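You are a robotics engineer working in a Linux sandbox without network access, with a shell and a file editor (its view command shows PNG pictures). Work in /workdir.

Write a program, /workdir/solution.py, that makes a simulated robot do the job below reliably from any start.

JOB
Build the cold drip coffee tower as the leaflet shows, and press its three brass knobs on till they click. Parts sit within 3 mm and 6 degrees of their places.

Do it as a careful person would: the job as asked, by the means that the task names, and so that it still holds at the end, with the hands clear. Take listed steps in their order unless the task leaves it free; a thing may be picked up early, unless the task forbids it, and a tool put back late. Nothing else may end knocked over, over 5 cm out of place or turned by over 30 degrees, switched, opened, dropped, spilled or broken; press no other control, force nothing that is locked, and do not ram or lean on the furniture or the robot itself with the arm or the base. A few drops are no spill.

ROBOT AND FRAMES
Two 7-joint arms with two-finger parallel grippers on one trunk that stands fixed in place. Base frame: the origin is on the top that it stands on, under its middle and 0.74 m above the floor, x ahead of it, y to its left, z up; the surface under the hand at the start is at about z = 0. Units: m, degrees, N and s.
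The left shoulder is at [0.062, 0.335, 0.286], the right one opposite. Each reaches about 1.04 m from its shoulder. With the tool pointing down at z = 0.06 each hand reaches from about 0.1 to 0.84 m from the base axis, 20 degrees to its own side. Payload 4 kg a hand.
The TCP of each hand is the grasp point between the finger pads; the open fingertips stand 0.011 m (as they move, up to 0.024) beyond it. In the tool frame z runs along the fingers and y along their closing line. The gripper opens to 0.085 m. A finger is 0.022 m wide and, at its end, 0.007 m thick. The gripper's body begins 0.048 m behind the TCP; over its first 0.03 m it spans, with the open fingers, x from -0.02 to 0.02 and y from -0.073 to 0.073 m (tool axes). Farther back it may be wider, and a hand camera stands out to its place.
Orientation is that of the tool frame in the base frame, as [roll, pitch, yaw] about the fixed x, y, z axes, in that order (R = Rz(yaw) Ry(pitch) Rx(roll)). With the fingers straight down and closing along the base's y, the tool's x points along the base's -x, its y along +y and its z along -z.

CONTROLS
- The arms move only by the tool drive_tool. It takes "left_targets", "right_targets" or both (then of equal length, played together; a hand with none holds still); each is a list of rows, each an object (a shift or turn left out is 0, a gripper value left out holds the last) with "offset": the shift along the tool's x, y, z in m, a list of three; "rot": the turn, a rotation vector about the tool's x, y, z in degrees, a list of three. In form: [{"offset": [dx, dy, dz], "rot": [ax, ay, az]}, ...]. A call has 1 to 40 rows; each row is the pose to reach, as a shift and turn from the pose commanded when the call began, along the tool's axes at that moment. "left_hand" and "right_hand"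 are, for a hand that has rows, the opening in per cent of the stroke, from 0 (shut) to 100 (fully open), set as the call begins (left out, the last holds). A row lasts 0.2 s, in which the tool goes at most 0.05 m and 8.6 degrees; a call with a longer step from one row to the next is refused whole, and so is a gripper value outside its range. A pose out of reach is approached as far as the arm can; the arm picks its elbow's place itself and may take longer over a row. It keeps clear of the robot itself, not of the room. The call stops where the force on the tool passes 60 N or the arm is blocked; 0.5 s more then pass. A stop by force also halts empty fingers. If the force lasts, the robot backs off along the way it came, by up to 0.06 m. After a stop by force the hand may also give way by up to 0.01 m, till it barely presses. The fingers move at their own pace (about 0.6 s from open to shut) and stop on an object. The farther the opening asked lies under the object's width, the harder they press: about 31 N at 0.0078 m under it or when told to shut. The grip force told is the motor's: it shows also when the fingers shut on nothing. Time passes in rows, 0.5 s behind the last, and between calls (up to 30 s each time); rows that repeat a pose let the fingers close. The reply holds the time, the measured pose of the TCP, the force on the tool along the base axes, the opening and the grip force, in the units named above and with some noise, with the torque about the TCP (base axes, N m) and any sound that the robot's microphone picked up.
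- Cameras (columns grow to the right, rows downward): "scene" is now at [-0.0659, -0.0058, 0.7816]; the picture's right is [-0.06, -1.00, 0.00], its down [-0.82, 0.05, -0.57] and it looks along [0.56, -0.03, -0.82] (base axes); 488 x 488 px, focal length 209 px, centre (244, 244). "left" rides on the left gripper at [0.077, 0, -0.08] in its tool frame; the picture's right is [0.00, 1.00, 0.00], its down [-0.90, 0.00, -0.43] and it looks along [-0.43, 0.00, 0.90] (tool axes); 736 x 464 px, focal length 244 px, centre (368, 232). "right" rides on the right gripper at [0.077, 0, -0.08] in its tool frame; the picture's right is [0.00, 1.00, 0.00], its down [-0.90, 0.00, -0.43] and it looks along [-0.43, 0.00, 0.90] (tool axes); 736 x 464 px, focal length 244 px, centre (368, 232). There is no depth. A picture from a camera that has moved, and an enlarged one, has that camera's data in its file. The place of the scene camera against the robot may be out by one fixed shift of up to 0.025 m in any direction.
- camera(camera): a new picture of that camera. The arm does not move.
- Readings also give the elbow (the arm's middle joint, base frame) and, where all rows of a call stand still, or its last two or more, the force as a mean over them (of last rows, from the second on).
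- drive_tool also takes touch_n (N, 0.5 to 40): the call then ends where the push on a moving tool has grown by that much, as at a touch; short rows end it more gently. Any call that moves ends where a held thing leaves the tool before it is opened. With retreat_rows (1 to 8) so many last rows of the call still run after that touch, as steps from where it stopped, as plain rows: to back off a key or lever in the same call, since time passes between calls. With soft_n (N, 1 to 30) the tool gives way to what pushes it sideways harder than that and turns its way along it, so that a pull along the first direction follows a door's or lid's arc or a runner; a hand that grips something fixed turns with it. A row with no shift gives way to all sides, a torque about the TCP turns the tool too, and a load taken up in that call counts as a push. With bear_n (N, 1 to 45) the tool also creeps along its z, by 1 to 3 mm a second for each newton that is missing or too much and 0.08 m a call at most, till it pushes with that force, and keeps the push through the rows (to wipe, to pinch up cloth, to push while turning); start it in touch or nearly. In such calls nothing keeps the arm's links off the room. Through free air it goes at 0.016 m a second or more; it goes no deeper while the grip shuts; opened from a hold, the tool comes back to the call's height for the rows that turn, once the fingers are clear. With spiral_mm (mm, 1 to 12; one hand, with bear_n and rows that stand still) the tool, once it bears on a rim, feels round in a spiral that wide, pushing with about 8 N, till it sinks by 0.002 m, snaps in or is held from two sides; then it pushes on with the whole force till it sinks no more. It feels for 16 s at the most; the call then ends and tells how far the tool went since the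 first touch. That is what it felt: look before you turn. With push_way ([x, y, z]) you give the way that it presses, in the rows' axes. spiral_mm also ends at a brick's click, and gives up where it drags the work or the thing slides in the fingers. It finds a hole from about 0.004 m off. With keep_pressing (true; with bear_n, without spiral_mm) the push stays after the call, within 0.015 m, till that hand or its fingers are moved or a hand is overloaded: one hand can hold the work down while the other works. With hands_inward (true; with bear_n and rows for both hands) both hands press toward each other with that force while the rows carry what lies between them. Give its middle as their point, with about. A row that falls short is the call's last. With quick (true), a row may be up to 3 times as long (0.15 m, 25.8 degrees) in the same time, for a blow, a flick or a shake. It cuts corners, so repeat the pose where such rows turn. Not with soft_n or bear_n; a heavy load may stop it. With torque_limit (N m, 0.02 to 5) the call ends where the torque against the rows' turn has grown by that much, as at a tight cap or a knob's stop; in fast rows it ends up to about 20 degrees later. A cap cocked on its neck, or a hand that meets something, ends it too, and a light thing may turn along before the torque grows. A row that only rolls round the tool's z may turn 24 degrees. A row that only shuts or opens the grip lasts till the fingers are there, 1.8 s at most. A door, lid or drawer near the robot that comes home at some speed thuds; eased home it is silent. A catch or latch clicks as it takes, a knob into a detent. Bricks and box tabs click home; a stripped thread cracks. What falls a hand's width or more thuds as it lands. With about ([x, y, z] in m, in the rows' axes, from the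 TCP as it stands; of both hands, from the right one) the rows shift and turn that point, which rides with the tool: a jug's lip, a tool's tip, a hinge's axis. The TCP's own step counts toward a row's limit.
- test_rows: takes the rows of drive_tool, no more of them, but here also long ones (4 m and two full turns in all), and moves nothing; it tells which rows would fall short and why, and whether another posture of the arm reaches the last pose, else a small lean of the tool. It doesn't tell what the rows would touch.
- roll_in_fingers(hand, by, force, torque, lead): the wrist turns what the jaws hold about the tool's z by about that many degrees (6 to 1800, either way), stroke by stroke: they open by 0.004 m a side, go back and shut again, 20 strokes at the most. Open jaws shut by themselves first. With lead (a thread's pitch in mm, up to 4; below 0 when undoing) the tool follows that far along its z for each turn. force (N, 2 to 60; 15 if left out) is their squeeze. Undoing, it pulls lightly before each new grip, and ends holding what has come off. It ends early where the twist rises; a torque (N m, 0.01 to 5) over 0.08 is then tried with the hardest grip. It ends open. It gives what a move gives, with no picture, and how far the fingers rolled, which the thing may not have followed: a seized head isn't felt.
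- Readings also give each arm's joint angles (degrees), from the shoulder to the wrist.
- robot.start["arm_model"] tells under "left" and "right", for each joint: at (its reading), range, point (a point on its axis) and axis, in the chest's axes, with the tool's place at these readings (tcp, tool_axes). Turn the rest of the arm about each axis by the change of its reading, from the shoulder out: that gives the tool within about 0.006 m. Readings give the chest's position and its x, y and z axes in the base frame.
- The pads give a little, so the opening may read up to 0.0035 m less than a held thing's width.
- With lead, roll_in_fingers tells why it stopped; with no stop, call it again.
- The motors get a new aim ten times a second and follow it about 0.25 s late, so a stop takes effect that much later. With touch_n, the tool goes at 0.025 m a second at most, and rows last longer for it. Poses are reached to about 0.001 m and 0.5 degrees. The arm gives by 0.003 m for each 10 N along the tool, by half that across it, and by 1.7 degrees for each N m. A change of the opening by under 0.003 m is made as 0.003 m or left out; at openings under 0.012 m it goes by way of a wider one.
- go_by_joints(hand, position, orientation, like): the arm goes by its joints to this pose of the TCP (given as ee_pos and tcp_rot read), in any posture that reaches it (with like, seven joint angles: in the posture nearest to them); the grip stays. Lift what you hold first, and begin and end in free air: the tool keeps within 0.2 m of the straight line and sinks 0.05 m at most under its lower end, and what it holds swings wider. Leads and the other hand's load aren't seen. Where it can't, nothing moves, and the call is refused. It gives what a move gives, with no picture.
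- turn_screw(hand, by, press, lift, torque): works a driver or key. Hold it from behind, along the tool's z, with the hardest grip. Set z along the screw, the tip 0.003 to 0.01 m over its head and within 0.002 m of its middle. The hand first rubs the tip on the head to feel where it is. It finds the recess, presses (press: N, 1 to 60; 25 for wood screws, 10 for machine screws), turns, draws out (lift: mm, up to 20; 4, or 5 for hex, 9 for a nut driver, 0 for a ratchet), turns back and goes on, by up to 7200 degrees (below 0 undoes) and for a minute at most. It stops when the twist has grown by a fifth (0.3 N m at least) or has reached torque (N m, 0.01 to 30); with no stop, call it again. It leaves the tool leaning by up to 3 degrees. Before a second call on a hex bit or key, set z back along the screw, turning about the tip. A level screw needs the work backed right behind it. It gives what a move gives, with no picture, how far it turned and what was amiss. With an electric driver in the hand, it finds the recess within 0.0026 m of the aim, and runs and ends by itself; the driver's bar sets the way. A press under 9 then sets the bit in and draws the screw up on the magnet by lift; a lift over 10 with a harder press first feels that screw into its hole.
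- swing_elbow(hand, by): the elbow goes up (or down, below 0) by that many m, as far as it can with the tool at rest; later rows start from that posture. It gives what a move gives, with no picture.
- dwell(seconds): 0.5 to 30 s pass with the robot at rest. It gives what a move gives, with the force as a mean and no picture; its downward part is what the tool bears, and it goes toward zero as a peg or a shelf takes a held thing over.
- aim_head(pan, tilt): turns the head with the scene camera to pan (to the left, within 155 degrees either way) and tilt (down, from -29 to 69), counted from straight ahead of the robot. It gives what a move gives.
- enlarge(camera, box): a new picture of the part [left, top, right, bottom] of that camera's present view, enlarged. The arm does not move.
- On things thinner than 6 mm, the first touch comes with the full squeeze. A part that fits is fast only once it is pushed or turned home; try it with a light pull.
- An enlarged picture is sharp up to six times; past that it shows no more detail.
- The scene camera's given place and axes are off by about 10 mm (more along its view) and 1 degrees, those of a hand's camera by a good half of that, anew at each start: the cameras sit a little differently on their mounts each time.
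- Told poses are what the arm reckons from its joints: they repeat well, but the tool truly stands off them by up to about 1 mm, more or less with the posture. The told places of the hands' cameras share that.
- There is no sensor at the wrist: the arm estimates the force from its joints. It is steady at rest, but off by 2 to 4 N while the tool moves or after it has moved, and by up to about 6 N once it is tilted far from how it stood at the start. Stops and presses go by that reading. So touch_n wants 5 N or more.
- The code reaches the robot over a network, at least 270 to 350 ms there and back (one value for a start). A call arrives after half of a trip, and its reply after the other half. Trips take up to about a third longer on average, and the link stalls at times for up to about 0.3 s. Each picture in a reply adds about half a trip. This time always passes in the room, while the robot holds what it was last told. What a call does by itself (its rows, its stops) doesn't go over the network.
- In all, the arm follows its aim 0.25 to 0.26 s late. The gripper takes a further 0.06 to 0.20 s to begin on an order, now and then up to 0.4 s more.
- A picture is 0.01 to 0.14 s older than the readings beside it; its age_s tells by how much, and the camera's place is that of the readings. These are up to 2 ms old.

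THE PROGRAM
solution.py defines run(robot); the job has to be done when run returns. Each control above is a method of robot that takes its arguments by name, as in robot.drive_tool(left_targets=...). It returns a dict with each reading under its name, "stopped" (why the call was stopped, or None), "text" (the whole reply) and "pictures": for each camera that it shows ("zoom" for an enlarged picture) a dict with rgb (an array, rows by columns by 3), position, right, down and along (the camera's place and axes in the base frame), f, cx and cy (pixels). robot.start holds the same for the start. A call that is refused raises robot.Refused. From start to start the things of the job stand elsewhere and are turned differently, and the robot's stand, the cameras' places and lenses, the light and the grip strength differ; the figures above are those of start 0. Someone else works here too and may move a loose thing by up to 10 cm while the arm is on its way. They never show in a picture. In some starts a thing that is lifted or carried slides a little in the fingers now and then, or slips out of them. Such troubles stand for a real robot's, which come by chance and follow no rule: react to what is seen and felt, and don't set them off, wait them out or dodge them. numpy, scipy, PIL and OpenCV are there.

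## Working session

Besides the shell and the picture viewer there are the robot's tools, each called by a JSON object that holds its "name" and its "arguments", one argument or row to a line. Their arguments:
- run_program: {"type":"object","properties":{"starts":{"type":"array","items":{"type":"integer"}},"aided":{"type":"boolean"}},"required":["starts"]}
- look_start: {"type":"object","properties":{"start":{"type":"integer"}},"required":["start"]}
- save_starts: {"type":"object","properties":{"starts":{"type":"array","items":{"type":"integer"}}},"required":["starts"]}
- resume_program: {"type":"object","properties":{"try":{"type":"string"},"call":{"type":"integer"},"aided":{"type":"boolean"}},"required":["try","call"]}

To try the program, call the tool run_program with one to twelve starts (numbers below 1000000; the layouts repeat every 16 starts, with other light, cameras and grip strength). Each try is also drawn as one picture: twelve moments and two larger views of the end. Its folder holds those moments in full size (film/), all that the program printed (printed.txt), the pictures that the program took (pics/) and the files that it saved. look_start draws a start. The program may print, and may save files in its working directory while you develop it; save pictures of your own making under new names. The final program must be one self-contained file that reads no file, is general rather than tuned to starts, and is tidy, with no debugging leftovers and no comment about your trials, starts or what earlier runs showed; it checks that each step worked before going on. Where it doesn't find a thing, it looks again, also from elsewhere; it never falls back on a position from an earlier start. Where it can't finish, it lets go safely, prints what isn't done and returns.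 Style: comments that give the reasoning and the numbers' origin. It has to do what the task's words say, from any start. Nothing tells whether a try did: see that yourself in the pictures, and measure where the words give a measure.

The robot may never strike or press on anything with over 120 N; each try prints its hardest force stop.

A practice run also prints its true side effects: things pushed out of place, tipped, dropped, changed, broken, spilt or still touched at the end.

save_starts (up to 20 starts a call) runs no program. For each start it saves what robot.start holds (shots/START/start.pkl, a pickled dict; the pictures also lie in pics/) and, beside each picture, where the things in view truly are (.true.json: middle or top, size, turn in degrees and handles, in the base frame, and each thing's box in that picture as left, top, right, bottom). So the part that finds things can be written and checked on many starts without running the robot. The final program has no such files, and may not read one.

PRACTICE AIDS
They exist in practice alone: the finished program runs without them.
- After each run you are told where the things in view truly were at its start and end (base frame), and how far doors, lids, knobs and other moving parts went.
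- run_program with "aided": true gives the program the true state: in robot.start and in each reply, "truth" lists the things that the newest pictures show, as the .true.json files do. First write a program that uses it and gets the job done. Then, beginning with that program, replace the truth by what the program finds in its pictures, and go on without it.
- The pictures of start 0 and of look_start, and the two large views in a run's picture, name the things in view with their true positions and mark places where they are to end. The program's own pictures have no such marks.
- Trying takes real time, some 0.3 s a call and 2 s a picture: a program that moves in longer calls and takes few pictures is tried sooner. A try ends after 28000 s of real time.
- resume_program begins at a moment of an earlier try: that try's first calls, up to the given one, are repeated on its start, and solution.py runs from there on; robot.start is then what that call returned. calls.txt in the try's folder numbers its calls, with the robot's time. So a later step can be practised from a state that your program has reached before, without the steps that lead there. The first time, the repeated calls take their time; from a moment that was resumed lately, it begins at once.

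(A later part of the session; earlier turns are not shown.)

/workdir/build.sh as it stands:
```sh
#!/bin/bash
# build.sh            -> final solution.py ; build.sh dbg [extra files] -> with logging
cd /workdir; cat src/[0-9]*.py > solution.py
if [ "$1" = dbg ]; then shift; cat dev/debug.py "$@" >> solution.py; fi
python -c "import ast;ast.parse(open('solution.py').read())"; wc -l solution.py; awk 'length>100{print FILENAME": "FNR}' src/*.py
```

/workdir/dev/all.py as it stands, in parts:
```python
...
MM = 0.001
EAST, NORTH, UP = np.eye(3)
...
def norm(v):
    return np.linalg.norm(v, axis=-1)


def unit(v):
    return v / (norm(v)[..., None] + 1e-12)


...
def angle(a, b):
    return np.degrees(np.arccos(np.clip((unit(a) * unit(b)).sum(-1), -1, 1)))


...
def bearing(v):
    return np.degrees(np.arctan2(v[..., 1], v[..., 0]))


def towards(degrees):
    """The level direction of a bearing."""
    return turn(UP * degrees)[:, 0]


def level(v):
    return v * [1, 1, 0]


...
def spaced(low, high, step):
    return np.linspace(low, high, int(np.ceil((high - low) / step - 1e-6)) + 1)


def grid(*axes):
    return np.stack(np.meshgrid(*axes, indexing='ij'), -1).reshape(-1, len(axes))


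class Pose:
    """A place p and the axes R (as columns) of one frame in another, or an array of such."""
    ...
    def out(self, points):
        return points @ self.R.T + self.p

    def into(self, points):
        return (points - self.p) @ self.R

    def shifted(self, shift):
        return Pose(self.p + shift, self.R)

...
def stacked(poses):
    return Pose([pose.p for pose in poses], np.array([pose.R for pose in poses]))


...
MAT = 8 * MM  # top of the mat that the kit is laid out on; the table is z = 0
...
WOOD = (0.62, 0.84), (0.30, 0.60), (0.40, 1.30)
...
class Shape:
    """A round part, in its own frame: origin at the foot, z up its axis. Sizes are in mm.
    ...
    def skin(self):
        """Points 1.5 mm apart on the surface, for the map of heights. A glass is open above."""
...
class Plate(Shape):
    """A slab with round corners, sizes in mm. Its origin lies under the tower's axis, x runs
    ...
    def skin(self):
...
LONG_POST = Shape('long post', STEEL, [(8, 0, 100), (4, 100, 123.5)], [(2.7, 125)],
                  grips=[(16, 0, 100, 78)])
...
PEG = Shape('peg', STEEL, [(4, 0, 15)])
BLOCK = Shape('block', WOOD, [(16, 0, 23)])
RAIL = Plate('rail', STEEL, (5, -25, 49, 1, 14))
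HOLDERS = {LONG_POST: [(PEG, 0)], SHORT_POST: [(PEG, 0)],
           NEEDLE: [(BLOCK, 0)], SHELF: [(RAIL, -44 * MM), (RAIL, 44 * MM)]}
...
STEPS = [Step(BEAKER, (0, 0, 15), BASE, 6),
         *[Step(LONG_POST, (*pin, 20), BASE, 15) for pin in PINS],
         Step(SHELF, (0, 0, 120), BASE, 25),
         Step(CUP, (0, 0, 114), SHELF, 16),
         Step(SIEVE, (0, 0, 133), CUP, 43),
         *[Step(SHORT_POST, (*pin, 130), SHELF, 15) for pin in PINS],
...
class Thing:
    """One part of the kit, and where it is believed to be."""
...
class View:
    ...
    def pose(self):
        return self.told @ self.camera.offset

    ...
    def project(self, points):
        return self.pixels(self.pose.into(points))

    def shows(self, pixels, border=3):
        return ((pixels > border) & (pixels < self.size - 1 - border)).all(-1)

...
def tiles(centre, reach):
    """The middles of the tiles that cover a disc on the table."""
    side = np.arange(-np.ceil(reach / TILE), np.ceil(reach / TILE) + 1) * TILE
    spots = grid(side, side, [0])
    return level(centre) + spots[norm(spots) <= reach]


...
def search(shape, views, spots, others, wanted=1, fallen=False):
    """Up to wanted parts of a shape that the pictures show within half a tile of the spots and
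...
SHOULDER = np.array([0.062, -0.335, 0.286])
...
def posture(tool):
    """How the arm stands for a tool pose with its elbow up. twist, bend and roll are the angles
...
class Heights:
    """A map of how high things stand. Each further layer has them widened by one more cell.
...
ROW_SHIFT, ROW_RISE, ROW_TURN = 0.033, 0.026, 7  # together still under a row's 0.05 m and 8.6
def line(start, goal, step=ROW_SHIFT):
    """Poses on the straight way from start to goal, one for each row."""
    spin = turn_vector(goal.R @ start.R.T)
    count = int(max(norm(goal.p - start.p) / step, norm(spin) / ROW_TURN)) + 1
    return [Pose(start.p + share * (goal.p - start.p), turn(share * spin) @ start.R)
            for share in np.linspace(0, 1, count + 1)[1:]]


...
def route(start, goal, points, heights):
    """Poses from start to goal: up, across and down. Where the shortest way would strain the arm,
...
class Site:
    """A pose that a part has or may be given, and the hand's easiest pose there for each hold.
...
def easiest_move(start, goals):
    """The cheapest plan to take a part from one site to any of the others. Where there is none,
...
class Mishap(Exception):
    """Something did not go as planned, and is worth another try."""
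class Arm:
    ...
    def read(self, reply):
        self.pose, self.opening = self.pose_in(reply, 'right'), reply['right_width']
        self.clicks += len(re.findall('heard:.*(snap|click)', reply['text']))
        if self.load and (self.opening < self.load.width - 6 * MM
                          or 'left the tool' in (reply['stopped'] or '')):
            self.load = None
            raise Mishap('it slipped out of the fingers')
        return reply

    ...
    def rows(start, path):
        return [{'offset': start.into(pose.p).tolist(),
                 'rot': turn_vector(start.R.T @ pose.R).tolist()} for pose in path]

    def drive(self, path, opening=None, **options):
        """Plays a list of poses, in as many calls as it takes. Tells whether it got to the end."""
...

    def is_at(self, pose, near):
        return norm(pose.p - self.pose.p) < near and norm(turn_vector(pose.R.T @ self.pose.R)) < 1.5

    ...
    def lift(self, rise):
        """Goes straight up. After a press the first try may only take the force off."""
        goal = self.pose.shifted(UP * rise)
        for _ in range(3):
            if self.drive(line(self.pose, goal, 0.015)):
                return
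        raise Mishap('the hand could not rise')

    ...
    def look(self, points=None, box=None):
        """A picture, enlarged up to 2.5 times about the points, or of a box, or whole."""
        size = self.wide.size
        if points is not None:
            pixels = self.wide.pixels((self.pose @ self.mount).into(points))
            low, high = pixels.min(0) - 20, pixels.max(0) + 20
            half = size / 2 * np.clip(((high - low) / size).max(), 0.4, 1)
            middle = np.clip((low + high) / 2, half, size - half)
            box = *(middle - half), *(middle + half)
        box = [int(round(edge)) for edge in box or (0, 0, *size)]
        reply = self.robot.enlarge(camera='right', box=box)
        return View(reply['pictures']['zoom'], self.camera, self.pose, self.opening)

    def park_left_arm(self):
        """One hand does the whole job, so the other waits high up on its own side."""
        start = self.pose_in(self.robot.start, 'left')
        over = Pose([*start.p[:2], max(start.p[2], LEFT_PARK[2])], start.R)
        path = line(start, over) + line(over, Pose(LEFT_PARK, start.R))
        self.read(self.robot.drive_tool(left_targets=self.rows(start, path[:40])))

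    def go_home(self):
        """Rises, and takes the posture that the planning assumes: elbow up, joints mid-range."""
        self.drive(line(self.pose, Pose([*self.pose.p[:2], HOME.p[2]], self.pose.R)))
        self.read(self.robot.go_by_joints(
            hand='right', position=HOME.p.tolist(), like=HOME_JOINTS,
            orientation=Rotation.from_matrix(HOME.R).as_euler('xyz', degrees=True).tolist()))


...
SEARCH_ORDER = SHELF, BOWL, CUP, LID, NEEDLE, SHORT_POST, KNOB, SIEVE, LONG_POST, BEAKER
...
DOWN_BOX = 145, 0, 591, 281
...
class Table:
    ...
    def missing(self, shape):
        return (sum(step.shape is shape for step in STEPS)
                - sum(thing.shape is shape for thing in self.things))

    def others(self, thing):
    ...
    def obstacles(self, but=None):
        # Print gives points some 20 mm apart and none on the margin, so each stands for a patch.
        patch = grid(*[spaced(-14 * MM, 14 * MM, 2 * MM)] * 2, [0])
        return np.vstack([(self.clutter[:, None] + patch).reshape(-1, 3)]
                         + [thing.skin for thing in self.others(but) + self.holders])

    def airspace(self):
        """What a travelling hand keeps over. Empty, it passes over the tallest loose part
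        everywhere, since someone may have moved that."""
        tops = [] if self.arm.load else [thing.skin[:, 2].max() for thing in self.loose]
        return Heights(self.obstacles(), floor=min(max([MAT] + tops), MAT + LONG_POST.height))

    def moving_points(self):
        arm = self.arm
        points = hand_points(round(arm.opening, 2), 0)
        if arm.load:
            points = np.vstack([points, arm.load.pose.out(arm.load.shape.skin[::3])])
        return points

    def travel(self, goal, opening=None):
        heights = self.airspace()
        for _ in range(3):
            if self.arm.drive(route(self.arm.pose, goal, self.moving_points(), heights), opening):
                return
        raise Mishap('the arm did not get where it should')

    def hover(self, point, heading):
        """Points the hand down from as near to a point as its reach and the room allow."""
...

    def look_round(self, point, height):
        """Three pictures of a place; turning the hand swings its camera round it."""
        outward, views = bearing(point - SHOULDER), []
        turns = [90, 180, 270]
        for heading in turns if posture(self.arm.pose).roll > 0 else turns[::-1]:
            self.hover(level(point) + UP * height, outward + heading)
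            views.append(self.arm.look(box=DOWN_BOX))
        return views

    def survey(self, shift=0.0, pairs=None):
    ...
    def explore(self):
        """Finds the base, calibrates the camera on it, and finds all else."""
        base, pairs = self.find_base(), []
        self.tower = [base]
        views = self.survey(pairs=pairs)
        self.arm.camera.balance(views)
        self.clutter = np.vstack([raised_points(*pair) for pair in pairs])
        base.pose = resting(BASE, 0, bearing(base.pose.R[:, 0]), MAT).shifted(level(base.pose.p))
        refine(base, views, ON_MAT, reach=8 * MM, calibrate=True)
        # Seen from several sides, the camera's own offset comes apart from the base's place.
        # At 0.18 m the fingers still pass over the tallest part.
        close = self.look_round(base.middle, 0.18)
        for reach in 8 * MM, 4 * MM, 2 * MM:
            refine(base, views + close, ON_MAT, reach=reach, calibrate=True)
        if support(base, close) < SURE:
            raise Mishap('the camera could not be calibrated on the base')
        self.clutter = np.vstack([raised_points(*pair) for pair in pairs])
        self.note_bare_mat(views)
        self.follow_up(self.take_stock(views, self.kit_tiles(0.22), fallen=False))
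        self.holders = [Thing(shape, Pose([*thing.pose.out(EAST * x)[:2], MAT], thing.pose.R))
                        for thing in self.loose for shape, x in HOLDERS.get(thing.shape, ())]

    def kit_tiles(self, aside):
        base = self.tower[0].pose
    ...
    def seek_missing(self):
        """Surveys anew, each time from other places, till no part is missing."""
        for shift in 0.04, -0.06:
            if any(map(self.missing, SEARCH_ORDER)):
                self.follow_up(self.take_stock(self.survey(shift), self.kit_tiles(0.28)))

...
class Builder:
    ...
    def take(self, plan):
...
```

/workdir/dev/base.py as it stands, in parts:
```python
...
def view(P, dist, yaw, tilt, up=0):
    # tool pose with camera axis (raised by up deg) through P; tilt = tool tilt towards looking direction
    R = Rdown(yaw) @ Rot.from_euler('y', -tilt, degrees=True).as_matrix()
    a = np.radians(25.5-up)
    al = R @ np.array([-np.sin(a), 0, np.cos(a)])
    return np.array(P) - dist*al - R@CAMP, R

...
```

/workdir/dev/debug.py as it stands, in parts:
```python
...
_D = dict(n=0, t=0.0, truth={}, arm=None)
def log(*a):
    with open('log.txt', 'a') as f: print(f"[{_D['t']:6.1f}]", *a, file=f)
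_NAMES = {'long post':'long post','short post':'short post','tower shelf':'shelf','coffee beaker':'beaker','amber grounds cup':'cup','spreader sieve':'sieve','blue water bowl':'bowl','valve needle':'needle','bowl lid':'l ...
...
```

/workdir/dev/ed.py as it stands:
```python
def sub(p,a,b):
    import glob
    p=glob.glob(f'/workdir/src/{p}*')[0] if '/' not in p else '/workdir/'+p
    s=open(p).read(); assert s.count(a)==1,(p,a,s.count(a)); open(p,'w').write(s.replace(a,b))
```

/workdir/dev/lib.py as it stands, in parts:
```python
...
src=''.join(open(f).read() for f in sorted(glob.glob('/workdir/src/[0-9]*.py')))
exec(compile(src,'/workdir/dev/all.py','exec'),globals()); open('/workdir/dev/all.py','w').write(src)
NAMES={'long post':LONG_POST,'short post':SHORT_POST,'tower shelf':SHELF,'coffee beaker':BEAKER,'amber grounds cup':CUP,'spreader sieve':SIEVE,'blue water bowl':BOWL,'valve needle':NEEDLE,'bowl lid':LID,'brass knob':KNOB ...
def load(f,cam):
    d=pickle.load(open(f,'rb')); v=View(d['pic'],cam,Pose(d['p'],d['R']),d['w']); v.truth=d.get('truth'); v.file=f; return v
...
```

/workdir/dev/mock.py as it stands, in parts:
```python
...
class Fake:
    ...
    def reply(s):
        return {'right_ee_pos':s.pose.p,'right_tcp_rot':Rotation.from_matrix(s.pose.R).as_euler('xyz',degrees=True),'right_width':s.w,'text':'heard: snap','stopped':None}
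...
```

View /workdir/pics/a.png

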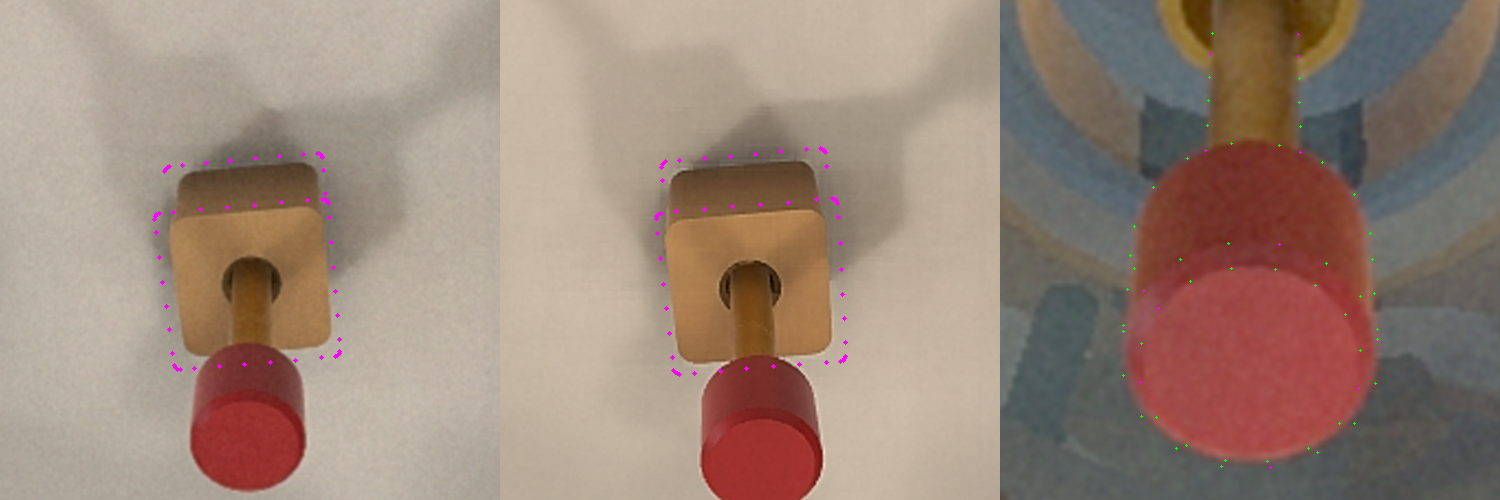

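```bash
cd /workdir; cp -r src src_v015; cat > /tmp/e1.py <<'E'
import sys; sys.path.insert(0,'/workdir/dev')
from ed import sub
sub('20',"BLOCK = Shape('block', WOOD, [(16, 0, 23)])","BLOCK = Plate('block', WOOD, (11, -11, 11, 3, 22), [(0, 0, 3.5)])")
sub('70',"""        self.holders = [Thing(shape, Pose([*thing.pose.out(EAST * x)[:2], MAT], thing.pose.R))
                        for thing in self.loose for shape, x in HOLDERS.get(thing.shape, ())]
""","""        self.holders = [Thing(shape, Pose([*thing.pose.out(EAST * x)[:2], MAT],
                                          (base if thing.shape.round else thing).pose.R))
                        for thing in self.loose for shape, x in HOLDERS.get(thing.shape, ())]
""")
sub('60','''        """A picture, enlarged up to 2.5 times about the points, or of a box, or whole."""
        size = self.wide.size
        if points is not None:
            pixels = self.wide.pixels((self.pose @ self.mount).into(points))
            low, high = pixels.min(0) - 20, pixels.max(0) + 20
            half = size / 2 * np.clip(((high - low) / size).max(), 0.4, 1)
''','''        """A picture of the points with 10 mm round them, or of a box, or of the whole view.
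        It is enlarged to 5 pixels a mm at the most, and no more than the 6 times that are sharp."""
        size = self.wide.size
        if points is not None:
            local = (self.pose @ self.mount).into(points)
            pixels, scale = self.wide.pixels(local), self.wide.f * MM / norm(local.mean(0))
            low, high = pixels.min(0) - 10 * scale, pixels.max(0) + 10 * scale
            half = size / 2 * np.clip(((high - low) / size).max(), max(scale / 5, 1 / 6), 1)
''')
sub('60',"""        self.clicks += len(""","""        self.elbow, self.force = np.array(reply['right_elbow']), norm(reply['right_wrist_force'])
        self.clicks += len(""")
sub('60','''    def is_at(self''','''    def raise_elbow(self):
        """The arm picks its elbow's place itself, and lets it sink as the hand tilts. The plans
        count on its being up."""
        sunk = posture(self.pose).elbow[2] - self.elbow[2]
        if sunk > 0.025:
            with suppress(self.robot.Refused):
                self.read(self.robot.swing_elbow(hand='right', by=float(sunk)))

    def fly(self, path, opening=None):
        """Drives through the air. With a tilted hand the forearm runs low, so the elbow is then
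        looked after every few rows."""
        count = 6 if angle(stacked([self.pose] + path).axis, -UP).max() > 20 else len(path)
        for first in range(0, len(path), count):
            if not self.drive(path[first:first + count], opening):
                return False
            if count < len(path):
                self.raise_elbow()
        return True

    def is_at(self''')
sub('70','''        everywhere, since someone may have moved that."""
        tops = [] if self.arm.load else [thing.skin[:, 2].max() for thing in self.loose]
        return Heights(self.obstacles(), floor=min(max([MAT] + tops), MAT + LONG_POST.height))
''','''        everywhere, since someone may have moved that. A missing part may stand on anything."""
        tops = [] if self.arm.load else [thing.skin[:, 2].max() for thing in self.loose]
        unknown = max([0] + [shape.height for shape in filter(self.missing, SEARCH_ORDER)])
        points = np.vstack([self.obstacles()] + [t.skin + UP * unknown for t in self.tower])
        return Heights(points, floor=min(max([MAT + unknown] + tops), MAT + LONG_POST.height))
''')
sub('70','''        return (sum(step.shape is shape for step in STEPS)
                - sum(thing.shape is shape for thing in self.things))
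''','''        known = self.things + [self.arm.load] * bool(self.arm.load)
        return (sum(step.shape is shape for step in STEPS)
                - sum(thing.shape is shape for thing in known))
''')
sub('70','''        heights = self.airspace()
        for _ in range(3):
            if self.arm.drive(route(self.arm.pose, goal, self.moving_points(), heights), opening):
                return
        raise''','''        arm, heights = self.arm, self.airspace()
        for _ in range(3):
            if arm.fly(route(arm.pose, goal, self.moving_points(), heights), opening):
                return
            if arm.force > 12:
                arm.lift(0.05)
                raise Mishap('the hand met something on its way')
        raise''')
sub('70','''    def look_round(self, point, height):
        """Three pictures of a place; turning the hand swings its camera round it."""
        outward, views = bearing(point - SHOULDER), []
        turns = [90, 180, 270]
        for heading in turns if posture(self.arm.pose).roll > 0 else turns[::-1]:
            self.hover(level(point) + UP * height, outward + heading)
            views.append(self.arm.look(box=DOWN_BOX))
        return views
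''','''    def look_round(self, point, height, radius=0):
        """Three pictures of a place; turning the hand swings its camera round it. With a radius
        they are enlarged to that, and taken from 50 mm further back for a more slanting view."""
        outward, views = bearing(point - SHOULDER), []
        turns = [70, 180, 290] if radius else [90, 180, 270]
        for heading in outward + np.array(turns if posture(self.arm.pose).roll > 0 else turns[::-1]):
            self.hover(level(point) + UP * height - towards(heading) * 0.05 * bool(radius), heading)
            ball = point + radius * unit(grid(*[(-1, 0, 1)] * 3))
            views.append(self.arm.look(ball) if radius else self.arm.look(box=DOWN_BOX))
        return views
''')
E
python3 /tmp/e1.py; cat > dev/collect.py <<'E'


# ---- collecting pictures of dropped parts (development only)
def build(self):
    arm, T = self.arm, self.table
    seed = int(re.search(r'start(\d+)', os.getcwd()).group(1)) if re.search(r'start(\d+)', os.getcwd()) else int(abs(arm.robot.start['right_ee_pos'][0] * 1e4 + arm.robot.start['left_ee_pos'][1] * 1e6))
    rng = np.random.default_rng(seed)
    arm.park_left_arm(); arm.go_home(); T.explore(); T.seek_missing()
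    order = list(T.loose); rng.shuffle(order); pack = lambda t: (t.shape.name, t.pose.p, t.pose.R)
    T.missing = lambda shape: int(shape is LONG_POST)
    for n, thing in enumerate(order):
        if thing not in T.loose: continue
        try:
            heights = Heights(T.obstacles(thing)); start = Site(thing, heights)
            plan = easiest_move(start, [Site(thing, heights)])
            if plan.cost > 20: log('SKIP', thing.shape.name); continue
            log('=====', thing.shape.name)
            self.take(plan); before = _D['last_truth']
        except self.troubles as e:
            log('SKIP', thing.shape.name, e); continue
        width, h = arm.load.width, rng.uniform(0.05, 0.12); arm.load = None
        up = line(arm.pose, arm.pose.shifted(UP * h), ROW_RISE); arm.drive(up)
        arm.drive(line(arm.pose, arm.pose.shifted(UP * 0.02), 0.011), width + 0.008); arm.drive([arm.pose] * 3, 0)
        place = arm.pose.p
        views = T.look_round(place, 0.26); truth = _D['last_truth']
        seen = {(k['name'], tuple(k['centre'])): k for n_ in views for k in pickle.load(open(f'v/{n_.n:03d}.pkl', 'rb'))['truth']}
        moved = [k for k in seen.values() if k['name'] in _NAMES and not any(t.shape.name == _NAMES[k['name']] and norm(t.middle - k['centre']) < 0.004 and abs(t.tilt - k['tilt']) < 6 for t in T.things)
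                 and not any(k['name'] == o['name'] and norm(np.array(k['centre']) - o['centre']) < 0.003 for o in _D.setdefault('old', []))]
        for t in list(T.loose):
            if sum(v.shows(v.project(t.middle), 30) for v in views) > 1 and any(_NAMES[k['name']] == t.shape.name and norm(t.middle - k['centre']) < 0.12 for k in moved) and not any(_NAMES.get(k['name']) == t.shape.name and norm(t.middle - k['centre']) < 0.004 for k in seen.values()):
                T.loose.remove(t)
        for k in moved[:3]:
            shape = [s for s in SEARCH_ORDER if s.name == _NAMES[k['name']]][0]; c = np.array(k['centre'])
            size = np.hypot(shape.height / 2, shape.half if not shape.round else shape.radius)
            close = T.look_round(c + level(rng.normal(size=3)) * 0.004, 0.2, size + 0.015)
            pickle.dump(dict(shape=shape.name, truth=k, place=place, drop=h, dropped=thing.shape.name, wide=[v.n for v in views], close=[v.n for v in close], others=[pack(t) for t in T.things], holders=[pack(t) for t in T.holders], old=list(_D['old']), error=arm.camera.error, white=arm.camera.white), open(f'v/case{close[0].n:03d}.pkl', 'wb'))
            log('CASE', close[0].n, shape.name, 'dropped', thing.shape.name, round(h, 3), 'away', norm(level(c - place)) * 1e3, k)
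            F = search(shape, views, tiles(c, 0.01), T.things, 1, True)
            if F and F[0][0] > 0.5 and norm(F[0][1].middle - c) < 0.005 and abs(F[0][1].tilt - k['tilt']) < 10: T.loose.append(F[0][1])
            else:
                _D['old'].append(k); r = size * 0.8
                T.clutter = np.vstack([T.clutter, level(c) + grid(spaced(-r, r, .02), spaced(-r, r, .02), [k['foot_top_z'][1]])])
Builder.build = build
E
./build.sh dbg dev/collect.py
```

```text
1790 solution.py
src/70_table.py: 94
```

{"name": "run_program", "arguments": {
  "starts": [52,53,54,55,56,57,58,59,60,61,62,63],
  "aided": true
}}

```text
start 52: the program ran to its end; ended at 1032 s after 371 calls; force stops 0; side effects: none; picture: runs/016_start52/film.png
truly, at the start (base frame, m): long post middle [0.626, -0.364, 0.071], turned 135.0 degrees; short post middle [0.322, -0.06, 0.061], turned 135.0 degrees; long post middle [0.587, -0.325, 0.071], turned 135.0 degrees; short post middle [0.283, -0.021, 0.061], turned 135.0 degrees; long post middle [0.548, -0.286, 0.071], turned 135.0 degrees; short post middle [0.244, 0.018, 0.061], turned 135.0 degrees; tower shelf middle [0.755, -0.334, 0.027], turned 135.0 degrees; tower shelf middle [0.271, 0.151, 0.027], turned 135.0 degrees; coffee beaker middle [0.752, -0.194, 0.05], turned 138.0 degrees; amber grounds cup middle [0.651, -0.027, 0.039], turned -111.0 degrees; spreader sieve middle [0.615, -0.262, 0.037], turned -74.0 degrees; blue water bowl middle [0.427, 0.085, 0.046], turned -35.0 degrees; valve needle middle [0.407, -0.003, 0.045], turned 135.0 degrees; bowl lid middle [0.449, 0.19, 0.022], turned -20.0 degrees; brass knob middle [0.293, 0.049, 0.018], turned 31.0 degrees; brass knob middle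 [0.378, -0.114, 0.018], turned -9.0 degrees
truly, at the end (base frame, m): long post middle [0.626, -0.364, 0.071], turned 137.0 degrees; short post middle [0.322, -0.06, 0.061], turned 134.0 degrees; long post middle [0.587, -0.325, 0.071], turned 135.0 degrees; short post middle [0.283, -0.021, 0.061], turned 138.0 degrees; long post middle [0.548, -0.287, 0.071], turned 136.0 degrees; short post middle [0.244, 0.018, 0.061], turned 131.0 degrees; tower shelf middle [0.754, -0.333, 0.027], turned 135.0 degrees; tower shelf middle [0.271, 0.15, 0.027], turned 135.0 degrees; coffee beaker middle [0.752, -0.193, 0.05], turned 142.0 degrees; amber grounds cup middle [0.698, -0.067, 0.035], turned -130.0 degrees; spreader sieve middle [0.615, -0.263, 0.037], turned -82.0 degrees; blue water bowl middle [0.426, 0.085, 0.046], turned -33.0 degrees; valve needle middle [0.405, -0.005, 0.045], turned 168.0 degrees; bowl lid middle [0.449, 0.189, 0.022], turned -27.0 degrees; brass knob middle [0.292, 0.048, 0.018], turned 33.0 degrees; brass knob middle [0.381, -0.12, 0.018], turned -16.0 degrees
The tower is built.

start 53: the program ran to its end; ended at 994 s after 358 calls; force stops 0; side effects: tower bowl was dropped, not set down; tower shelf1 was dropped, not set down; tower long2 was dropped, not set down; tower shelf0 was dropped, not set down; tower beaker was dropped, not set down; picture: runs/016_start53/film.png
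truly, at the start (base frame, m): long post middle [0.626, -0.364, 0.071], turned 135.0 degrees; short post middle [0.322, -0.06, 0.061], turned 135.0 degrees; long post middle [0.587, -0.325, 0.071], turned 135.0 degrees; short post middle [0.283, -0.021, 0.061], turned 135.0 degrees; long post middle [0.548, -0.286, 0.071], turned 135.0 degrees; short post middle [0.244, 0.018, 0.061], turned 135.0 degrees; tower shelf middle [0.755, -0.334, 0.027], turned 135.0 degrees; tower shelf middle [0.271, 0.151, 0.027], turned 135.0 degrees; coffee beaker middle [0.662, -0.177, 0.05], turned 32.0 degrees; amber grounds cup middle [0.802, -0.211, 0.039], turned -155.0 degrees; spreader sieve middle [0.453, -0.243, 0.037], turned -90.0 degrees; blue water bowl middle [0.44, 0.108, 0.046], turned -156.0 degrees; valve needle middle [0.407, -0.003, 0.045], turned 135.0 degrees; bowl lid middle [0.37, -0.168, 0.022], turned -86.0 degrees; brass knob middle [0.477, 0.016, 0.018], turned -6.0 degrees; brass knob middle [0.35, 0.097, 0.018], turned 94.0 degrees
truly, at the end (base frame, m): long post middle [0.626, -0.364, 0.071], turned 135.0 degrees; short post middle [0.322, -0.06, 0.061], turned 138.0 degrees; long post middle [0.587, -0.325, 0.071], turned 136.0 degrees; short post middle [0.283, -0.022, 0.061], turned 133.0 degrees; long post middle [0.548, -0.286, 0.071], turned 135.0 degrees; short post middle [0.244, 0.018, 0.061], turned 135.0 degrees; tower shelf middle [0.755, -0.336, 0.027], turned 135.0 degrees; tower shelf middle [0.269, 0.15, 0.027], turned 135.0 degrees; coffee beaker middle [0.661, -0.177, 0.05], turned 28.0 degrees; amber grounds cup middle [0.801, -0.211, 0.039], turned -152.0 degrees; spreader sieve middle [0.453, -0.243, 0.037], turned -91.0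 degrees; blue water bowl middle [0.44, 0.108, 0.046], turned -153.0 degrees; valve needle middle [0.407, -0.003, 0.045], turned 161.0 degrees; bowl lid middle [0.371, -0.167, 0.022], turned -90.0 degrees; brass knob middle [0.476, 0.016, 0.018], turned 3.0 degrees; brass knob middle [0.35, 0.098, 0.018], turned 105.0 degrees
The tower is built.

start 54: the program did not end by itself; ended at 578 s after 207 calls; force stops 0; side effects: tower sieve on the floor; picture: runs/016_start54/film.png
truly, at the start (base frame, m): long post middle [0.59, -0.329, 0.071], turned 135.0 degrees; short post middle [0.286, -0.025, 0.061], turned 135.0 degrees; long post middle [0.552, -0.29, 0.071], turned 135.0 degrees; short post middle [0.247, 0.014, 0.061], turned 135.0 degrees; long post middle [0.513, -0.251, 0.071], turned 135.0 degrees; short post middle [0.209, 0.053, 0.061], turned 135.0 degrees; tower shelf middle [0.72, -0.298, 0.027], turned 135.0 degrees; tower shelf middle [0.235, 0.186, 0.027], turned 135.0 degrees; coffee beaker middle [0.492, -0.326, 0.046], turned -49.0 degrees; amber grounds cup middle [0.428, -0.224, 0.039], turned 0.0 degrees; spreader sieve middle [0.643, 0.023, 0.035], turned -119.0 degrees; blue water bowl middle [0.428, 0.074, 0.046], turned -94.0 degrees; valve needle middle [0.371, 0.032, 0.045], turned 135.0 degrees; bowl lid middle [0.533, 0.109, 0.022], turned 174.0 degrees; brass knob middle [0.35, 0.002, 0.018], turned 149.0 degrees; brass knob middle [0.399, 0.144, 0.018], turned -152.0 degrees
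truly, at the end (base frame, m): long post middle [0.59, -0.329, 0.071], turned 135.0 degrees; short post middle [0.286, -0.025, 0.061], turned 136.0 degrees; long post middle [0.552, -0.29, 0.071], turned 132.0 degrees; short post middle [0.247, 0.014, 0.061], turned 135.0 degrees; long post middle [0.513, -0.251, 0.071], turned 135.0 degrees; short post middle [0.209, 0.053, 0.061], turned 135.0 degrees; tower shelf middle [0.717, -0.299, 0.027], turned 135.0 degrees; tower shelf middle [0.235, 0.186, 0.027], turned 135.0 degrees; coffee beaker middle [0.467, -0.356, 0.046], turned -47.0 degrees; amber grounds cup middle [0.427, -0.225, 0.039], turned 5.0 degrees; spreader sieve middle [1.042, 0.424, -0.711], turned -127.0 degrees; blue water bowl middle [0.428, 0.072, 0.046], turned -91.0 degrees; valve needle middle [0.371, 0.033, 0.045], turned 94.0 degrees; bowl lid middle [0.533, 0.109, 0.022], turned 174.0 degrees; brass knob middle [0.35, 0.002, 0.018], turned 149.0 degrees; brass knob middle [0.399, 0.144, 0.018], turned -152.0 degrees

start 55: the program ran to its end; ended at 1029 s after 361 calls; force stops 0; side effects: none; picture: runs/016_start55/film.png
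truly, at the start (base frame, m): long post middle [0.626, -0.364, 0.071], turned 135.0 degrees; short post middle [0.322, -0.06, 0.061], turned 135.0 degrees; long post middle [0.587, -0.325, 0.071], turned 135.0 degrees; short post middle [0.283, -0.021, 0.061], turned 135.0 degrees; long post middle [0.548, -0.286, 0.071], turned 135.0 degrees; short post middle [0.244, 0.018, 0.061], turned 135.0 degrees; tower shelf middle [0.755, -0.334, 0.027], turned 135.0 degrees; tower shelf middle [0.271, 0.151, 0.027], turned 135.0 degrees; coffee beaker middle [0.673, -0.054, 0.05], turned -176.0 degrees; amber grounds cup middle [0.617, -0.195, 0.039], turned 52.0 degrees; spreader sieve middle [0.432, -0.262, 0.033], turned 57.0 degrees; blue water bowl middle [0.421, 0.067, 0.046], turned -102.0 degrees; valve needle middle [0.407, -0.003, 0.045], turned 135.0 degrees; bowl lid middle [0.37, 0.203, 0.022], turned 62.0 degrees; brass knob middle [0.301, 0.055, 0.018], turned 124.0 degrees; brass knob middle [0.359, 0.113, 0.018], turned -180.0 degrees
truly, at the end (base frame, m): long post middle [0.626, -0.364, 0.071], turned 162.0 degrees; short post middle [0.322, -0.06, 0.061], turned 135.0 degrees; long post middle [0.587, -0.325, 0.071], turned 136.0 degrees; short post middle [0.283, -0.021, 0.061], turned 135.0 degrees; long post middle [0.548, -0.286, 0.071], turned 139.0 degrees; short post middle [0.244, 0.018, 0.061], turned 134.0 degrees; tower shelf middle [0.754, -0.334, 0.027], turned 135.0 degrees; tower shelf middle [0.269, 0.15, 0.027], turned 135.0 degrees; coffee beaker middle [0.673, -0.054, 0.05], turned -173.0 degrees; amber grounds cup middle [0.615, -0.196, 0.039], turned 57.0 degrees; spreader sieve middle [0.452, -0.363, 0.014], turned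 99.0 degrees; blue water bowl middle [0.353, 0.016, 0.037], turned 90.0 degrees; valve needle middle [0.407, -0.002, 0.045], turned 162.0 degrees; bowl lid middle [0.37, 0.203, 0.022], turned 62.0 degrees; brass knob middle [0.301, 0.056, 0.018], turned 127.0 degrees; brass knob middle [0.36, 0.115, 0.018], turned 176.0 degrees
The tower is built.

start 56: the program ran to its end; ended at 963 s after 348 calls; force stops 0; side effects: none; picture: runs/016_start56/film.png
truly, at the start (base frame, m): long post middle [0.591, -0.399, 0.071], turned 135.0 degrees; short post middle [0.286, -0.095, 0.061], turned 135.0 degrees; long post middle [0.552, -0.361, 0.071], turned 135.0 degrees; short post middle [0.247, -0.057, 0.061], turned 135.0 degrees; long post middle [0.513, -0.322, 0.071], turned 135.0 degrees; short post middle [0.209, -0.018, 0.061], turned 135.0 degrees; tower shelf middle [0.72, -0.369, 0.027], turned 135.0 degrees; tower shelf middle [0.235, 0.115, 0.027], turned 135.0 degrees; coffee beaker middle [0.598, -0.124, 0.05], turned -130.0 degrees; amber grounds cup middle [0.639, -0.199, 0.039], turned 41.0 degrees; spreader sieve middle [0.752, -0.261, 0.037], turned 64.0 degrees; blue water bowl middle [0.445, 0.028, 0.046], turned 135.0 degrees; valve needle middle [0.371, -0.039, 0.045], turned 135.0 degrees; bowl lid middle [0.389, 0.092, 0.022], turned 135.0 degrees; brass knob middle [0.296, 0.011, 0.018], turned 112.0 degrees; brass knob middle [0.326, -0.026, 0.018], turned -85.0 degrees
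truly, at the end (base frame, m): long post middle [0.591, -0.399, 0.071], turned 148.0 degrees; short post middle [0.286, -0.095, 0.061], turned 133.0 degrees; long post middle [0.552, -0.361, 0.071], turned 134.0 degrees; short post middle [0.248, -0.057, 0.061], turned 137.0 degrees; long post middle [0.512, -0.321, 0.071], turned 133.0 degrees; short post middle [0.209, -0.018, 0.061], turned 148.0 degrees; tower shelf middle [0.716, -0.37, 0.027], turned 135.0 degrees; tower shelf middle [0.235, 0.116, 0.027], turned 135.0 degrees; coffee beaker middle [0.575, -0.077, 0.05], turned -128.0 degrees; amber grounds cup middle [0.638, -0.198, 0.039], turned 47.0 degrees; spreader sieve middle [0.752, -0.261, 0.037], turned 56.0 degrees; blue water bowl middle [0.445, 0.027, 0.046], turned 137.0 degrees; valve needle middle [0.371, -0.039, 0.045], turned 160.0 degrees; bowl lid middle [0.389, 0.092, 0.022], turned 135.0 degrees; brass knob middle [0.296, 0.01, 0.018], turned 109.0 degrees; brass knob middle [0.325, -0.026, 0.018], turned -70.0 degrees
The tower is built.

start 57: the program ran to its end; ended at 1021 s after 362 calls; force stops 0; side effects: tower cup broken; picture: runs/016_start57/film.png
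truly, at the start (base frame, m): long post middle [0.626, -0.364, 0.071], turned 135.0 degrees; short post middle [0.322, -0.06, 0.061], turned 135.0 degrees; long post middle [0.587, -0.325, 0.071], turned 135.0 degrees; short post middle [0.283, -0.021, 0.061], turned 135.0 degrees; long post middle [0.548, -0.286, 0.071], turned 135.0 degrees; short post middle [0.244, 0.018, 0.061], turned 135.0 degrees; tower shelf middle [0.755, -0.334, 0.027], turned 135.0 degrees; tower shelf middle [0.271, 0.151, 0.027], turned 135.0 degrees; coffee beaker middle [0.594, -0.229, 0.05], turned 114.0 degrees; amber grounds cup middle [0.813, -0.177, 0.039], turned 156.0 degrees; spreader sieve middle [0.658, -0.019, 0.037], turned 154.0 degrees; blue water bowl middle [0.481, 0.064, 0.046], turned 135.0 degrees; valve needle middle [0.407, -0.003, 0.045], turned 135.0 degrees; bowl lid middle [0.408, 0.169, 0.022], turned 58.0 degrees; brass knob middle [0.369, -0.013, 0.018], turned -20.0 degrees; brass knob middle [0.4, -0.052, 0.018], turned 44.0 degrees
truly, at the end (base frame, m): long post middle [0.626, -0.364, 0.071], turned 136.0 degrees; short post middle [0.322, -0.06, 0.061], turned 136.0 degrees; long post middle [0.585, -0.333, 0.071], turned 138.0 degrees; short post middle [0.283, -0.021, 0.061], turned 140.0 degrees; long post middle [0.548, -0.286, 0.071], turned 139.0 degrees; short post middle [0.243, 0.018, 0.061], turned 135.0 degrees; tower shelf middle [0.755, -0.334, 0.027], turned 135.0 degrees; tower shelf middle [0.271, 0.151, 0.027], turned 135.0 degrees; coffee beaker middle [0.641, -0.292, 0.036], turned 15.0 degrees; spreader sieve middle [0.66, -0.02, 0.037], turned 155.0 degrees; blue water bowl middle [0.538, 0.028, 0.037], turned 57.0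 degrees; valve needle middle [0.407, -0.005, 0.045], turned 176.0 degrees; bowl lid middle [0.409, 0.168, 0.022], turned 56.0 degrees; brass knob middle [0.369, -0.014, 0.018], turned -21.0 degrees; brass knob middle [0.4, -0.051, 0.018], turned 50.0 degrees; brass knob middle [0.45, 0.013, 0.018], turned 94.0 degrees
The tower is built.

start 58: the program ran to its end; ended at 984 s after 358 calls; force stops 0; side effects: none; picture: runs/016_start58/film.png
truly, at the start (base frame, m): long post middle [0.555, -0.364, 0.071], turned 135.0 degrees; short post middle [0.251, -0.06, 0.061], turned 135.0 degrees; long post middle [0.516, -0.325, 0.071], turned 135.0 degrees; short post middle [0.212, -0.021, 0.061], turned 135.0 degrees; long post middle [0.477, -0.286, 0.071], turned 135.0 degrees; short post middle [0.173, 0.018, 0.061], turned 135.0 degrees; tower shelf middle [0.685, -0.334, 0.027], turned 135.0 degrees; tower shelf middle [0.2, 0.151, 0.027], turned 135.0 degrees; coffee beaker middle [0.621, -0.093, 0.05], turned -54.0 degrees; amber grounds cup middle [0.74, -0.179, 0.039], turned -84.0 degrees; spreader sieve middle [0.495, -0.391, 0.034], turned -5.0 degrees; blue water bowl middle [0.41, 0.064, 0.046], turned 135.0 degrees; valve needle middle [0.336, -0.003, 0.045], turned 135.0 degrees; bowl lid middle [0.353, -0.194, 0.022], turned 166.0 degrees; brass knob middle [0.275, -0.028, 0.018], turned -49.0 degrees; brass knob middle [0.269, 0.083, 0.018], turned 173.0 degrees
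truly, at the end (base frame, m): long post middle [0.555, -0.364, 0.071], turned 135.0 degrees; short post middle [0.251, -0.06, 0.061], turned 138.0 degrees; long post middle [0.516, -0.325, 0.071], turned 135.0 degrees; short post middle [0.212, -0.021, 0.061], turned 140.0 degrees; long post middle [0.477, -0.286, 0.071], turned 139.0 degrees; short post middle [0.173, 0.018, 0.061], turned 131.0 degrees; tower shelf middle [0.684, -0.333, 0.027], turned 135.0 degrees; tower shelf middle [0.2, 0.149, 0.027], turned 135.0 degrees; coffee beaker middle [0.621, -0.094, 0.05], turned -56.0 degrees; amber grounds cup middle [0.738, -0.18, 0.039], turned -90.0 degrees; spreader sieve middle [0.432, -0.355, 0.014], turned 88.0 degrees; blue water bowl middle [0.41, 0.064, 0.046], turned 133.0 degrees; valve needle middle [0.336, -0.002, 0.045], turned 102.0 degrees; bowl lid middle [0.354, -0.194, 0.022], turned 166.0 degrees; brass knob middle [0.274, -0.028, 0.018], turned -61.0 degrees; brass knob middle [0.269, 0.085, 0.018], turned 170.0 degrees
The tower is built.

start 59: the program ran to its end; ended at 1047 s after 372 calls; force stops 0; side effects: tower cup broken; picture: runs/016_start59/film.png
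truly, at the start (base frame, m): long post middle [0.626, -0.364, 0.071], turned 135.0 degrees; short post middle [0.322, -0.06, 0.061], turned 135.0 degrees; long post middle [0.587, -0.325, 0.071], turned 135.0 degrees; short post middle [0.283, -0.021, 0.061], turned 135.0 degrees; long post middle [0.548, -0.286, 0.071], turned 135.0 degrees; short post middle [0.244, 0.018, 0.061], turned 135.0 degrees; tower shelf middle [0.755, -0.334, 0.027], turned 135.0 degrees; tower shelf middle [0.271, 0.151, 0.027], turned 135.0 degrees; coffee beaker middle [0.663, -0.08, 0.05], turned 111.0 degrees; amber grounds cup middle [0.814, -0.189, 0.039], turned -170.0 degrees; spreader sieve middle [0.447, -0.229, 0.037], turned -58.0 degrees; blue water bowl middle [0.443, 0.057, 0.046], turned -154.0 degrees; valve needle middle [0.407, -0.003, 0.045], turned 135.0 degrees; bowl lid middle [0.383, 0.232, 0.022], turned 27.0 degrees; brass knob middle [0.509, 0.011, 0.018], turned -39.0 degrees; brass knob middle [0.319, -0.011, 0.018], turned 172.0 degrees
truly, at the end (base frame, m): long post middle [0.626, -0.364, 0.071], turned 136.0 degrees; short post middle [0.322, -0.06, 0.061], turned 137.0 degrees; long post middle [0.587, -0.325, 0.071], turned 135.0 degrees; short post middle [0.283, -0.021, 0.061], turned 126.0 degrees; long post middle [0.548, -0.286, 0.071], turned 135.0 degrees; short post middle [0.193, -0.134, 0.008], turned -84.0 degrees; tower shelf middle [0.754, -0.333, 0.027], turned 135.0 degrees; tower shelf middle [0.27, 0.151, 0.027], turned 135.0 degrees; coffee beaker middle [0.665, -0.085, 0.05], turned 112.0 degrees; spreader sieve middle [0.447, -0.229, 0.037], turned -59.0 degrees; blue water bowl middle [0.444, 0.058, 0.046], turned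 -151.0 degrees; valve needle middle [0.407, -0.003, 0.045], turned 173.0 degrees; bowl lid middle [0.384, 0.232, 0.022], turned 26.0 degrees; brass knob middle [0.509, 0.011, 0.018], turned -45.0 degrees; brass knob middle [0.308, -0.002, 0.017], turned -95.0 degrees; brass knob middle [0.377, -0.028, 0.018], turned 64.0 degrees
The tower is built.

start 60: the program ran to its end; ended at 976 s after 354 calls; force stops 0; side effects: tower cup broken; picture: runs/016_start60/film.png
truly, at the start (base frame, m): long post middle [0.626, -0.364, 0.071], turned 135.0 degrees; short post middle [0.322, -0.06, 0.061], turned 135.0 degrees; long post middle [0.587, -0.325, 0.071], turned 135.0 degrees; short post middle [0.283, -0.021, 0.061], turned 135.0 degrees; long post middle [0.548, -0.286, 0.071], turned 135.0 degrees; short post middle [0.244, 0.018, 0.061], turned 135.0 degrees; tower shelf middle [0.755, -0.334, 0.027], turned 135.0 degrees; tower shelf middle [0.271, 0.151, 0.027], turned 135.0 degrees; coffee beaker middle [0.648, -0.041, 0.05], turned -14.0 degrees; amber grounds cup middle [0.796, -0.147, 0.039], turned 98.0 degrees; spreader sieve middle [0.705, -0.211, 0.037], turned 3.0 degrees; blue water bowl middle [0.481, 0.064, 0.046], turned 135.0 degrees; valve needle middle [0.407, -0.003, 0.045], turned 135.0 degrees; bowl lid middle [0.424, 0.127, 0.022], turned 135.0 degrees; brass knob middle [0.351, -0.009, 0.018], turned -104.0 degrees; brass knob middle [0.383, -0.042, 0.018], turned 98.0 degrees
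truly, at the end (base frame, m): long post middle [0.626, -0.364, 0.071], turned 147.0 degrees; short post middle [0.322, -0.06, 0.061], turned 108.0 degrees; long post middle [0.587, -0.325, 0.071], turned 136.0 degrees; short post middle [0.283, -0.021, 0.061], turned 128.0 degrees; long post middle [0.548, -0.287, 0.071], turned 135.0 degrees; short post middle [0.244, 0.018, 0.061], turned 139.0 degrees; tower shelf middle [0.753, -0.333, 0.027], turned 136.0 degrees; tower shelf middle [0.271, 0.15, 0.027], turned 135.0 degrees; coffee beaker middle [0.648, -0.04, 0.05], turned -18.0 degrees; amber grounds cup middle [-27.704, -41.513, -60.71], turned 82.0 degrees; spreader sieve middle [0.705, -0.211, 0.037], turned -5.0 degrees; blue water bowl middle [0.481, 0.062, 0.046], turned 137.0 degrees; valve needle middle [0.405, -0.004, 0.045], turned 169.0 degrees; bowl lid middle [0.426, 0.126, 0.022], turned 135.0 degrees; brass knob middle [0.352, -0.008, 0.018], turned -98.0 degrees; brass knob middle [0.4, -0.032, 0.017], turned 126.0 degrees
The tower is built.

start 61: the program ran to its end; ended at 935 s after 347 calls; force stops 0; side effects: tower cup broken; picture: runs/016_start61/film.png
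truly, at the start (base frame, m): long post middle [0.555, -0.364, 0.071], turned 135.0 degrees; short post middle [0.251, -0.06, 0.061], turned 135.0 degrees; long post middle [0.516, -0.325, 0.071], turned 135.0 degrees; short post middle [0.212, -0.021, 0.061], turned 135.0 degrees; long post middle [0.477, -0.286, 0.071], turned 135.0 degrees; short post middle [0.173, 0.018, 0.061], turned 135.0 degrees; tower shelf middle [0.684, -0.334, 0.027], turned 135.0 degrees; tower shelf middle [0.2, 0.151, 0.027], turned 135.0 degrees; coffee beaker middle [0.622, -0.069, 0.05], turned 138.0 degrees; amber grounds cup middle [0.755, -0.177, 0.039], turned 113.0 degrees; spreader sieve middle [0.648, -0.177, 0.037], turned 146.0 degrees; blue water bowl middle [0.41, 0.064, 0.046], turned 135.0 degrees; valve needle middle [0.336, -0.004, 0.045], turned 135.0 degrees; bowl lid middle [0.354, 0.127, 0.022], turned 135.0 degrees; brass knob middle [0.321, 0.045, 0.018], turned -50.0 degrees; brass knob middle [0.386, 0.007, 0.018], turned -82.0 degrees
truly, at the end (base frame, m): long post middle [0.555, -0.365, 0.071], turned 129.0 degrees; short post middle [0.251, -0.06, 0.061], turned 135.0 degrees; long post middle [0.516, -0.326, 0.071], turned 139.0 degrees; short post middle [0.212, -0.021, 0.061], turned 134.0 degrees; long post middle [0.477, -0.286, 0.071], turned 137.0 degrees; short post middle [0.173, 0.017, 0.061], turned 127.0 degrees; tower shelf middle [0.681, -0.335, 0.027], turned 136.0 degrees; tower shelf middle [0.199, 0.151, 0.027], turned 135.0 degrees; coffee beaker middle [0.647, -0.132, 0.037], turned -176.0 degrees; amber grounds cup middle [-27.766, -41.527, -60.736], turned 100.0 degrees; spreader sieve middle [0.649, -0.182, 0.037], turned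 147.0 degrees; blue water bowl middle [0.409, 0.064, 0.046], turned 134.0 degrees; valve needle middle [0.336, -0.004, 0.045], turned 100.0 degrees; bowl lid middle [0.355, 0.126, 0.022], turned 135.0 degrees; brass knob middle [0.269, -0.019, 0.018], turned -40.0 degrees; brass knob middle [0.385, 0.005, 0.018], turned -97.0 degrees
The tower is built.

start 62: the program ran to its end; ended at 1040 s after 377 calls; force stops 0; side effects: tower beaker broken; picture: runs/016_start62/film.png
truly, at the start (base frame, m): long post middle [0.591, -0.399, 0.071], turned 135.0 degrees; short post middle [0.286, -0.095, 0.061], turned 135.0 degrees; long post middle [0.552, -0.361, 0.071], turned 135.0 degrees; short post middle [0.247, -0.057, 0.061], turned 135.0 degrees; long post middle [0.513, -0.322, 0.071], turned 135.0 degrees; short post middle [0.209, -0.018, 0.061], turned 135.0 degrees; tower shelf middle [0.72, -0.369, 0.027], turned 135.0 degrees; tower shelf middle [0.235, 0.115, 0.027], turned 135.0 degrees; coffee beaker middle [0.653, -0.112, 0.05], turned 9.0 degrees; amber grounds cup middle [0.645, -0.219, 0.039], turned 39.0 degrees; spreader sieve middle [0.545, -0.442, 0.033], turned 57.0 degrees; blue water bowl middle [0.434, 0.013, 0.046], turned 144.0 degrees; valve needle middle [0.371, -0.039, 0.045], turned 135.0 degrees; bowl lid middle [0.385, 0.153, 0.022], turned -65.0 degrees; brass knob middle [0.266, -0.023, 0.018], turned -8.0 degrees; brass knob middle [0.29, 0.031, 0.018], turned -91.0 degrees
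truly, at the end (base frame, m): long post middle [0.59, -0.399, 0.071], turned 143.0 degrees; short post middle [0.286, -0.095, 0.061], turned 134.0 degrees; long post middle [0.556, -0.353, 0.071], turned 134.0 degrees; short post middle [0.247, -0.057, 0.061], turned 135.0 degrees; long post middle [0.498, -0.259, 0.029], turned -178.0 degrees; short post middle [0.209, -0.018, 0.061], turned 135.0 degrees; tower shelf middle [0.718, -0.37, 0.027], turned 135.0 degrees; tower shelf middle [0.235, 0.114, 0.027], turned 134.0 degrees; coffee beaker middle [-27.065, -40.861, -60.766], turned -61.0 degrees; amber grounds cup middle [0.644, -0.22, 0.039], turned 37.0 degrees; spreader sieve middle [0.539, -0.447, 0.029], turned 48.0 degrees; blue water bowl middle [0.434, 0.012, 0.046], turned 147.0 degrees; valve needle middle [0.369, -0.038, 0.045], turned 144.0 degrees; bowl lid middle [0.384, 0.152, 0.022], turned -64.0 degrees; brass knob middle [0.302, -0.017, 0.018], turned -152.0 degrees; brass knob middle [0.254, 0.026, 0.018], turned -69.0 degrees
The tower is built.

start 63: the program ran to its end; ended at 988 s after 359 calls; force stops 0; side effects: tower beaker broken; picture: runs/016_start63/film.png
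truly, at the start (base frame, m): long post middle [0.626, -0.364, 0.071], turned 135.0 degrees; short post middle [0.322, -0.06, 0.061], turned 135.0 degrees; long post middle [0.587, -0.325, 0.071], turned 135.0 degrees; short post middle [0.283, -0.021, 0.061], turned 135.0 degrees; long post middle [0.548, -0.286, 0.071], turned 135.0 degrees; short post middle [0.244, 0.018, 0.061], turned 135.0 degrees; tower shelf middle [0.755, -0.334, 0.027], turned 135.0 degrees; tower shelf middle [0.271, 0.151, 0.027], turned 135.0 degrees; coffee beaker middle [0.704, -0.056, 0.05], turned -2.0 degrees; amber grounds cup middle [0.459, -0.245, 0.039], turned -168.0 degrees; spreader sieve middle [0.815, -0.165, 0.037], turned 77.0 degrees; blue water bowl middle [0.481, 0.064, 0.046], turned 135.0 degrees; valve needle middle [0.407, -0.004, 0.045], turned 135.0 degrees; bowl lid middle [0.604, 0.017, 0.022], turned -151.0 degrees; brass knob middle [0.395, 0.04, 0.018], turned -159.0 degrees; brass knob middle [0.445, -0.008, 0.018], turned 61.0 degrees
truly, at the end (base frame, m): long post middle [0.625, -0.364, 0.071], turned 136.0 degrees; short post middle [0.322, -0.06, 0.061], turned 124.0 degrees; long post middle [0.587, -0.325, 0.071], turned 144.0 degrees; short post middle [0.283, -0.021, 0.061], turned 144.0 degrees; long post middle [0.548, -0.286, 0.071], turned 136.0 degrees; short post middle [0.244, 0.018, 0.061], turned 134.0 degrees; tower shelf middle [0.754, -0.336, 0.027], turned 135.0 degrees; tower shelf middle [0.271, 0.15, 0.027], turned 135.0 degrees; coffee beaker middle [-27.002, -40.76, -60.746], turned -18.0 degrees; amber grounds cup middle [0.457, -0.246, 0.039], turned -167.0 degrees; spreader sieve middle [0.823, -0.157, 0.035],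 turned 79.0 degrees; blue water bowl middle [0.481, 0.063, 0.046], turned 137.0 degrees; valve needle middle [0.406, -0.002, 0.045], turned 173.0 degrees; bowl lid middle [0.604, 0.017, 0.022], turned -152.0 degrees; brass knob middle [0.394, 0.039, 0.018], turned -158.0 degrees; brass knob middle [0.444, -0.008, 0.018], turned 55.0 degrees
The tower is built.
```

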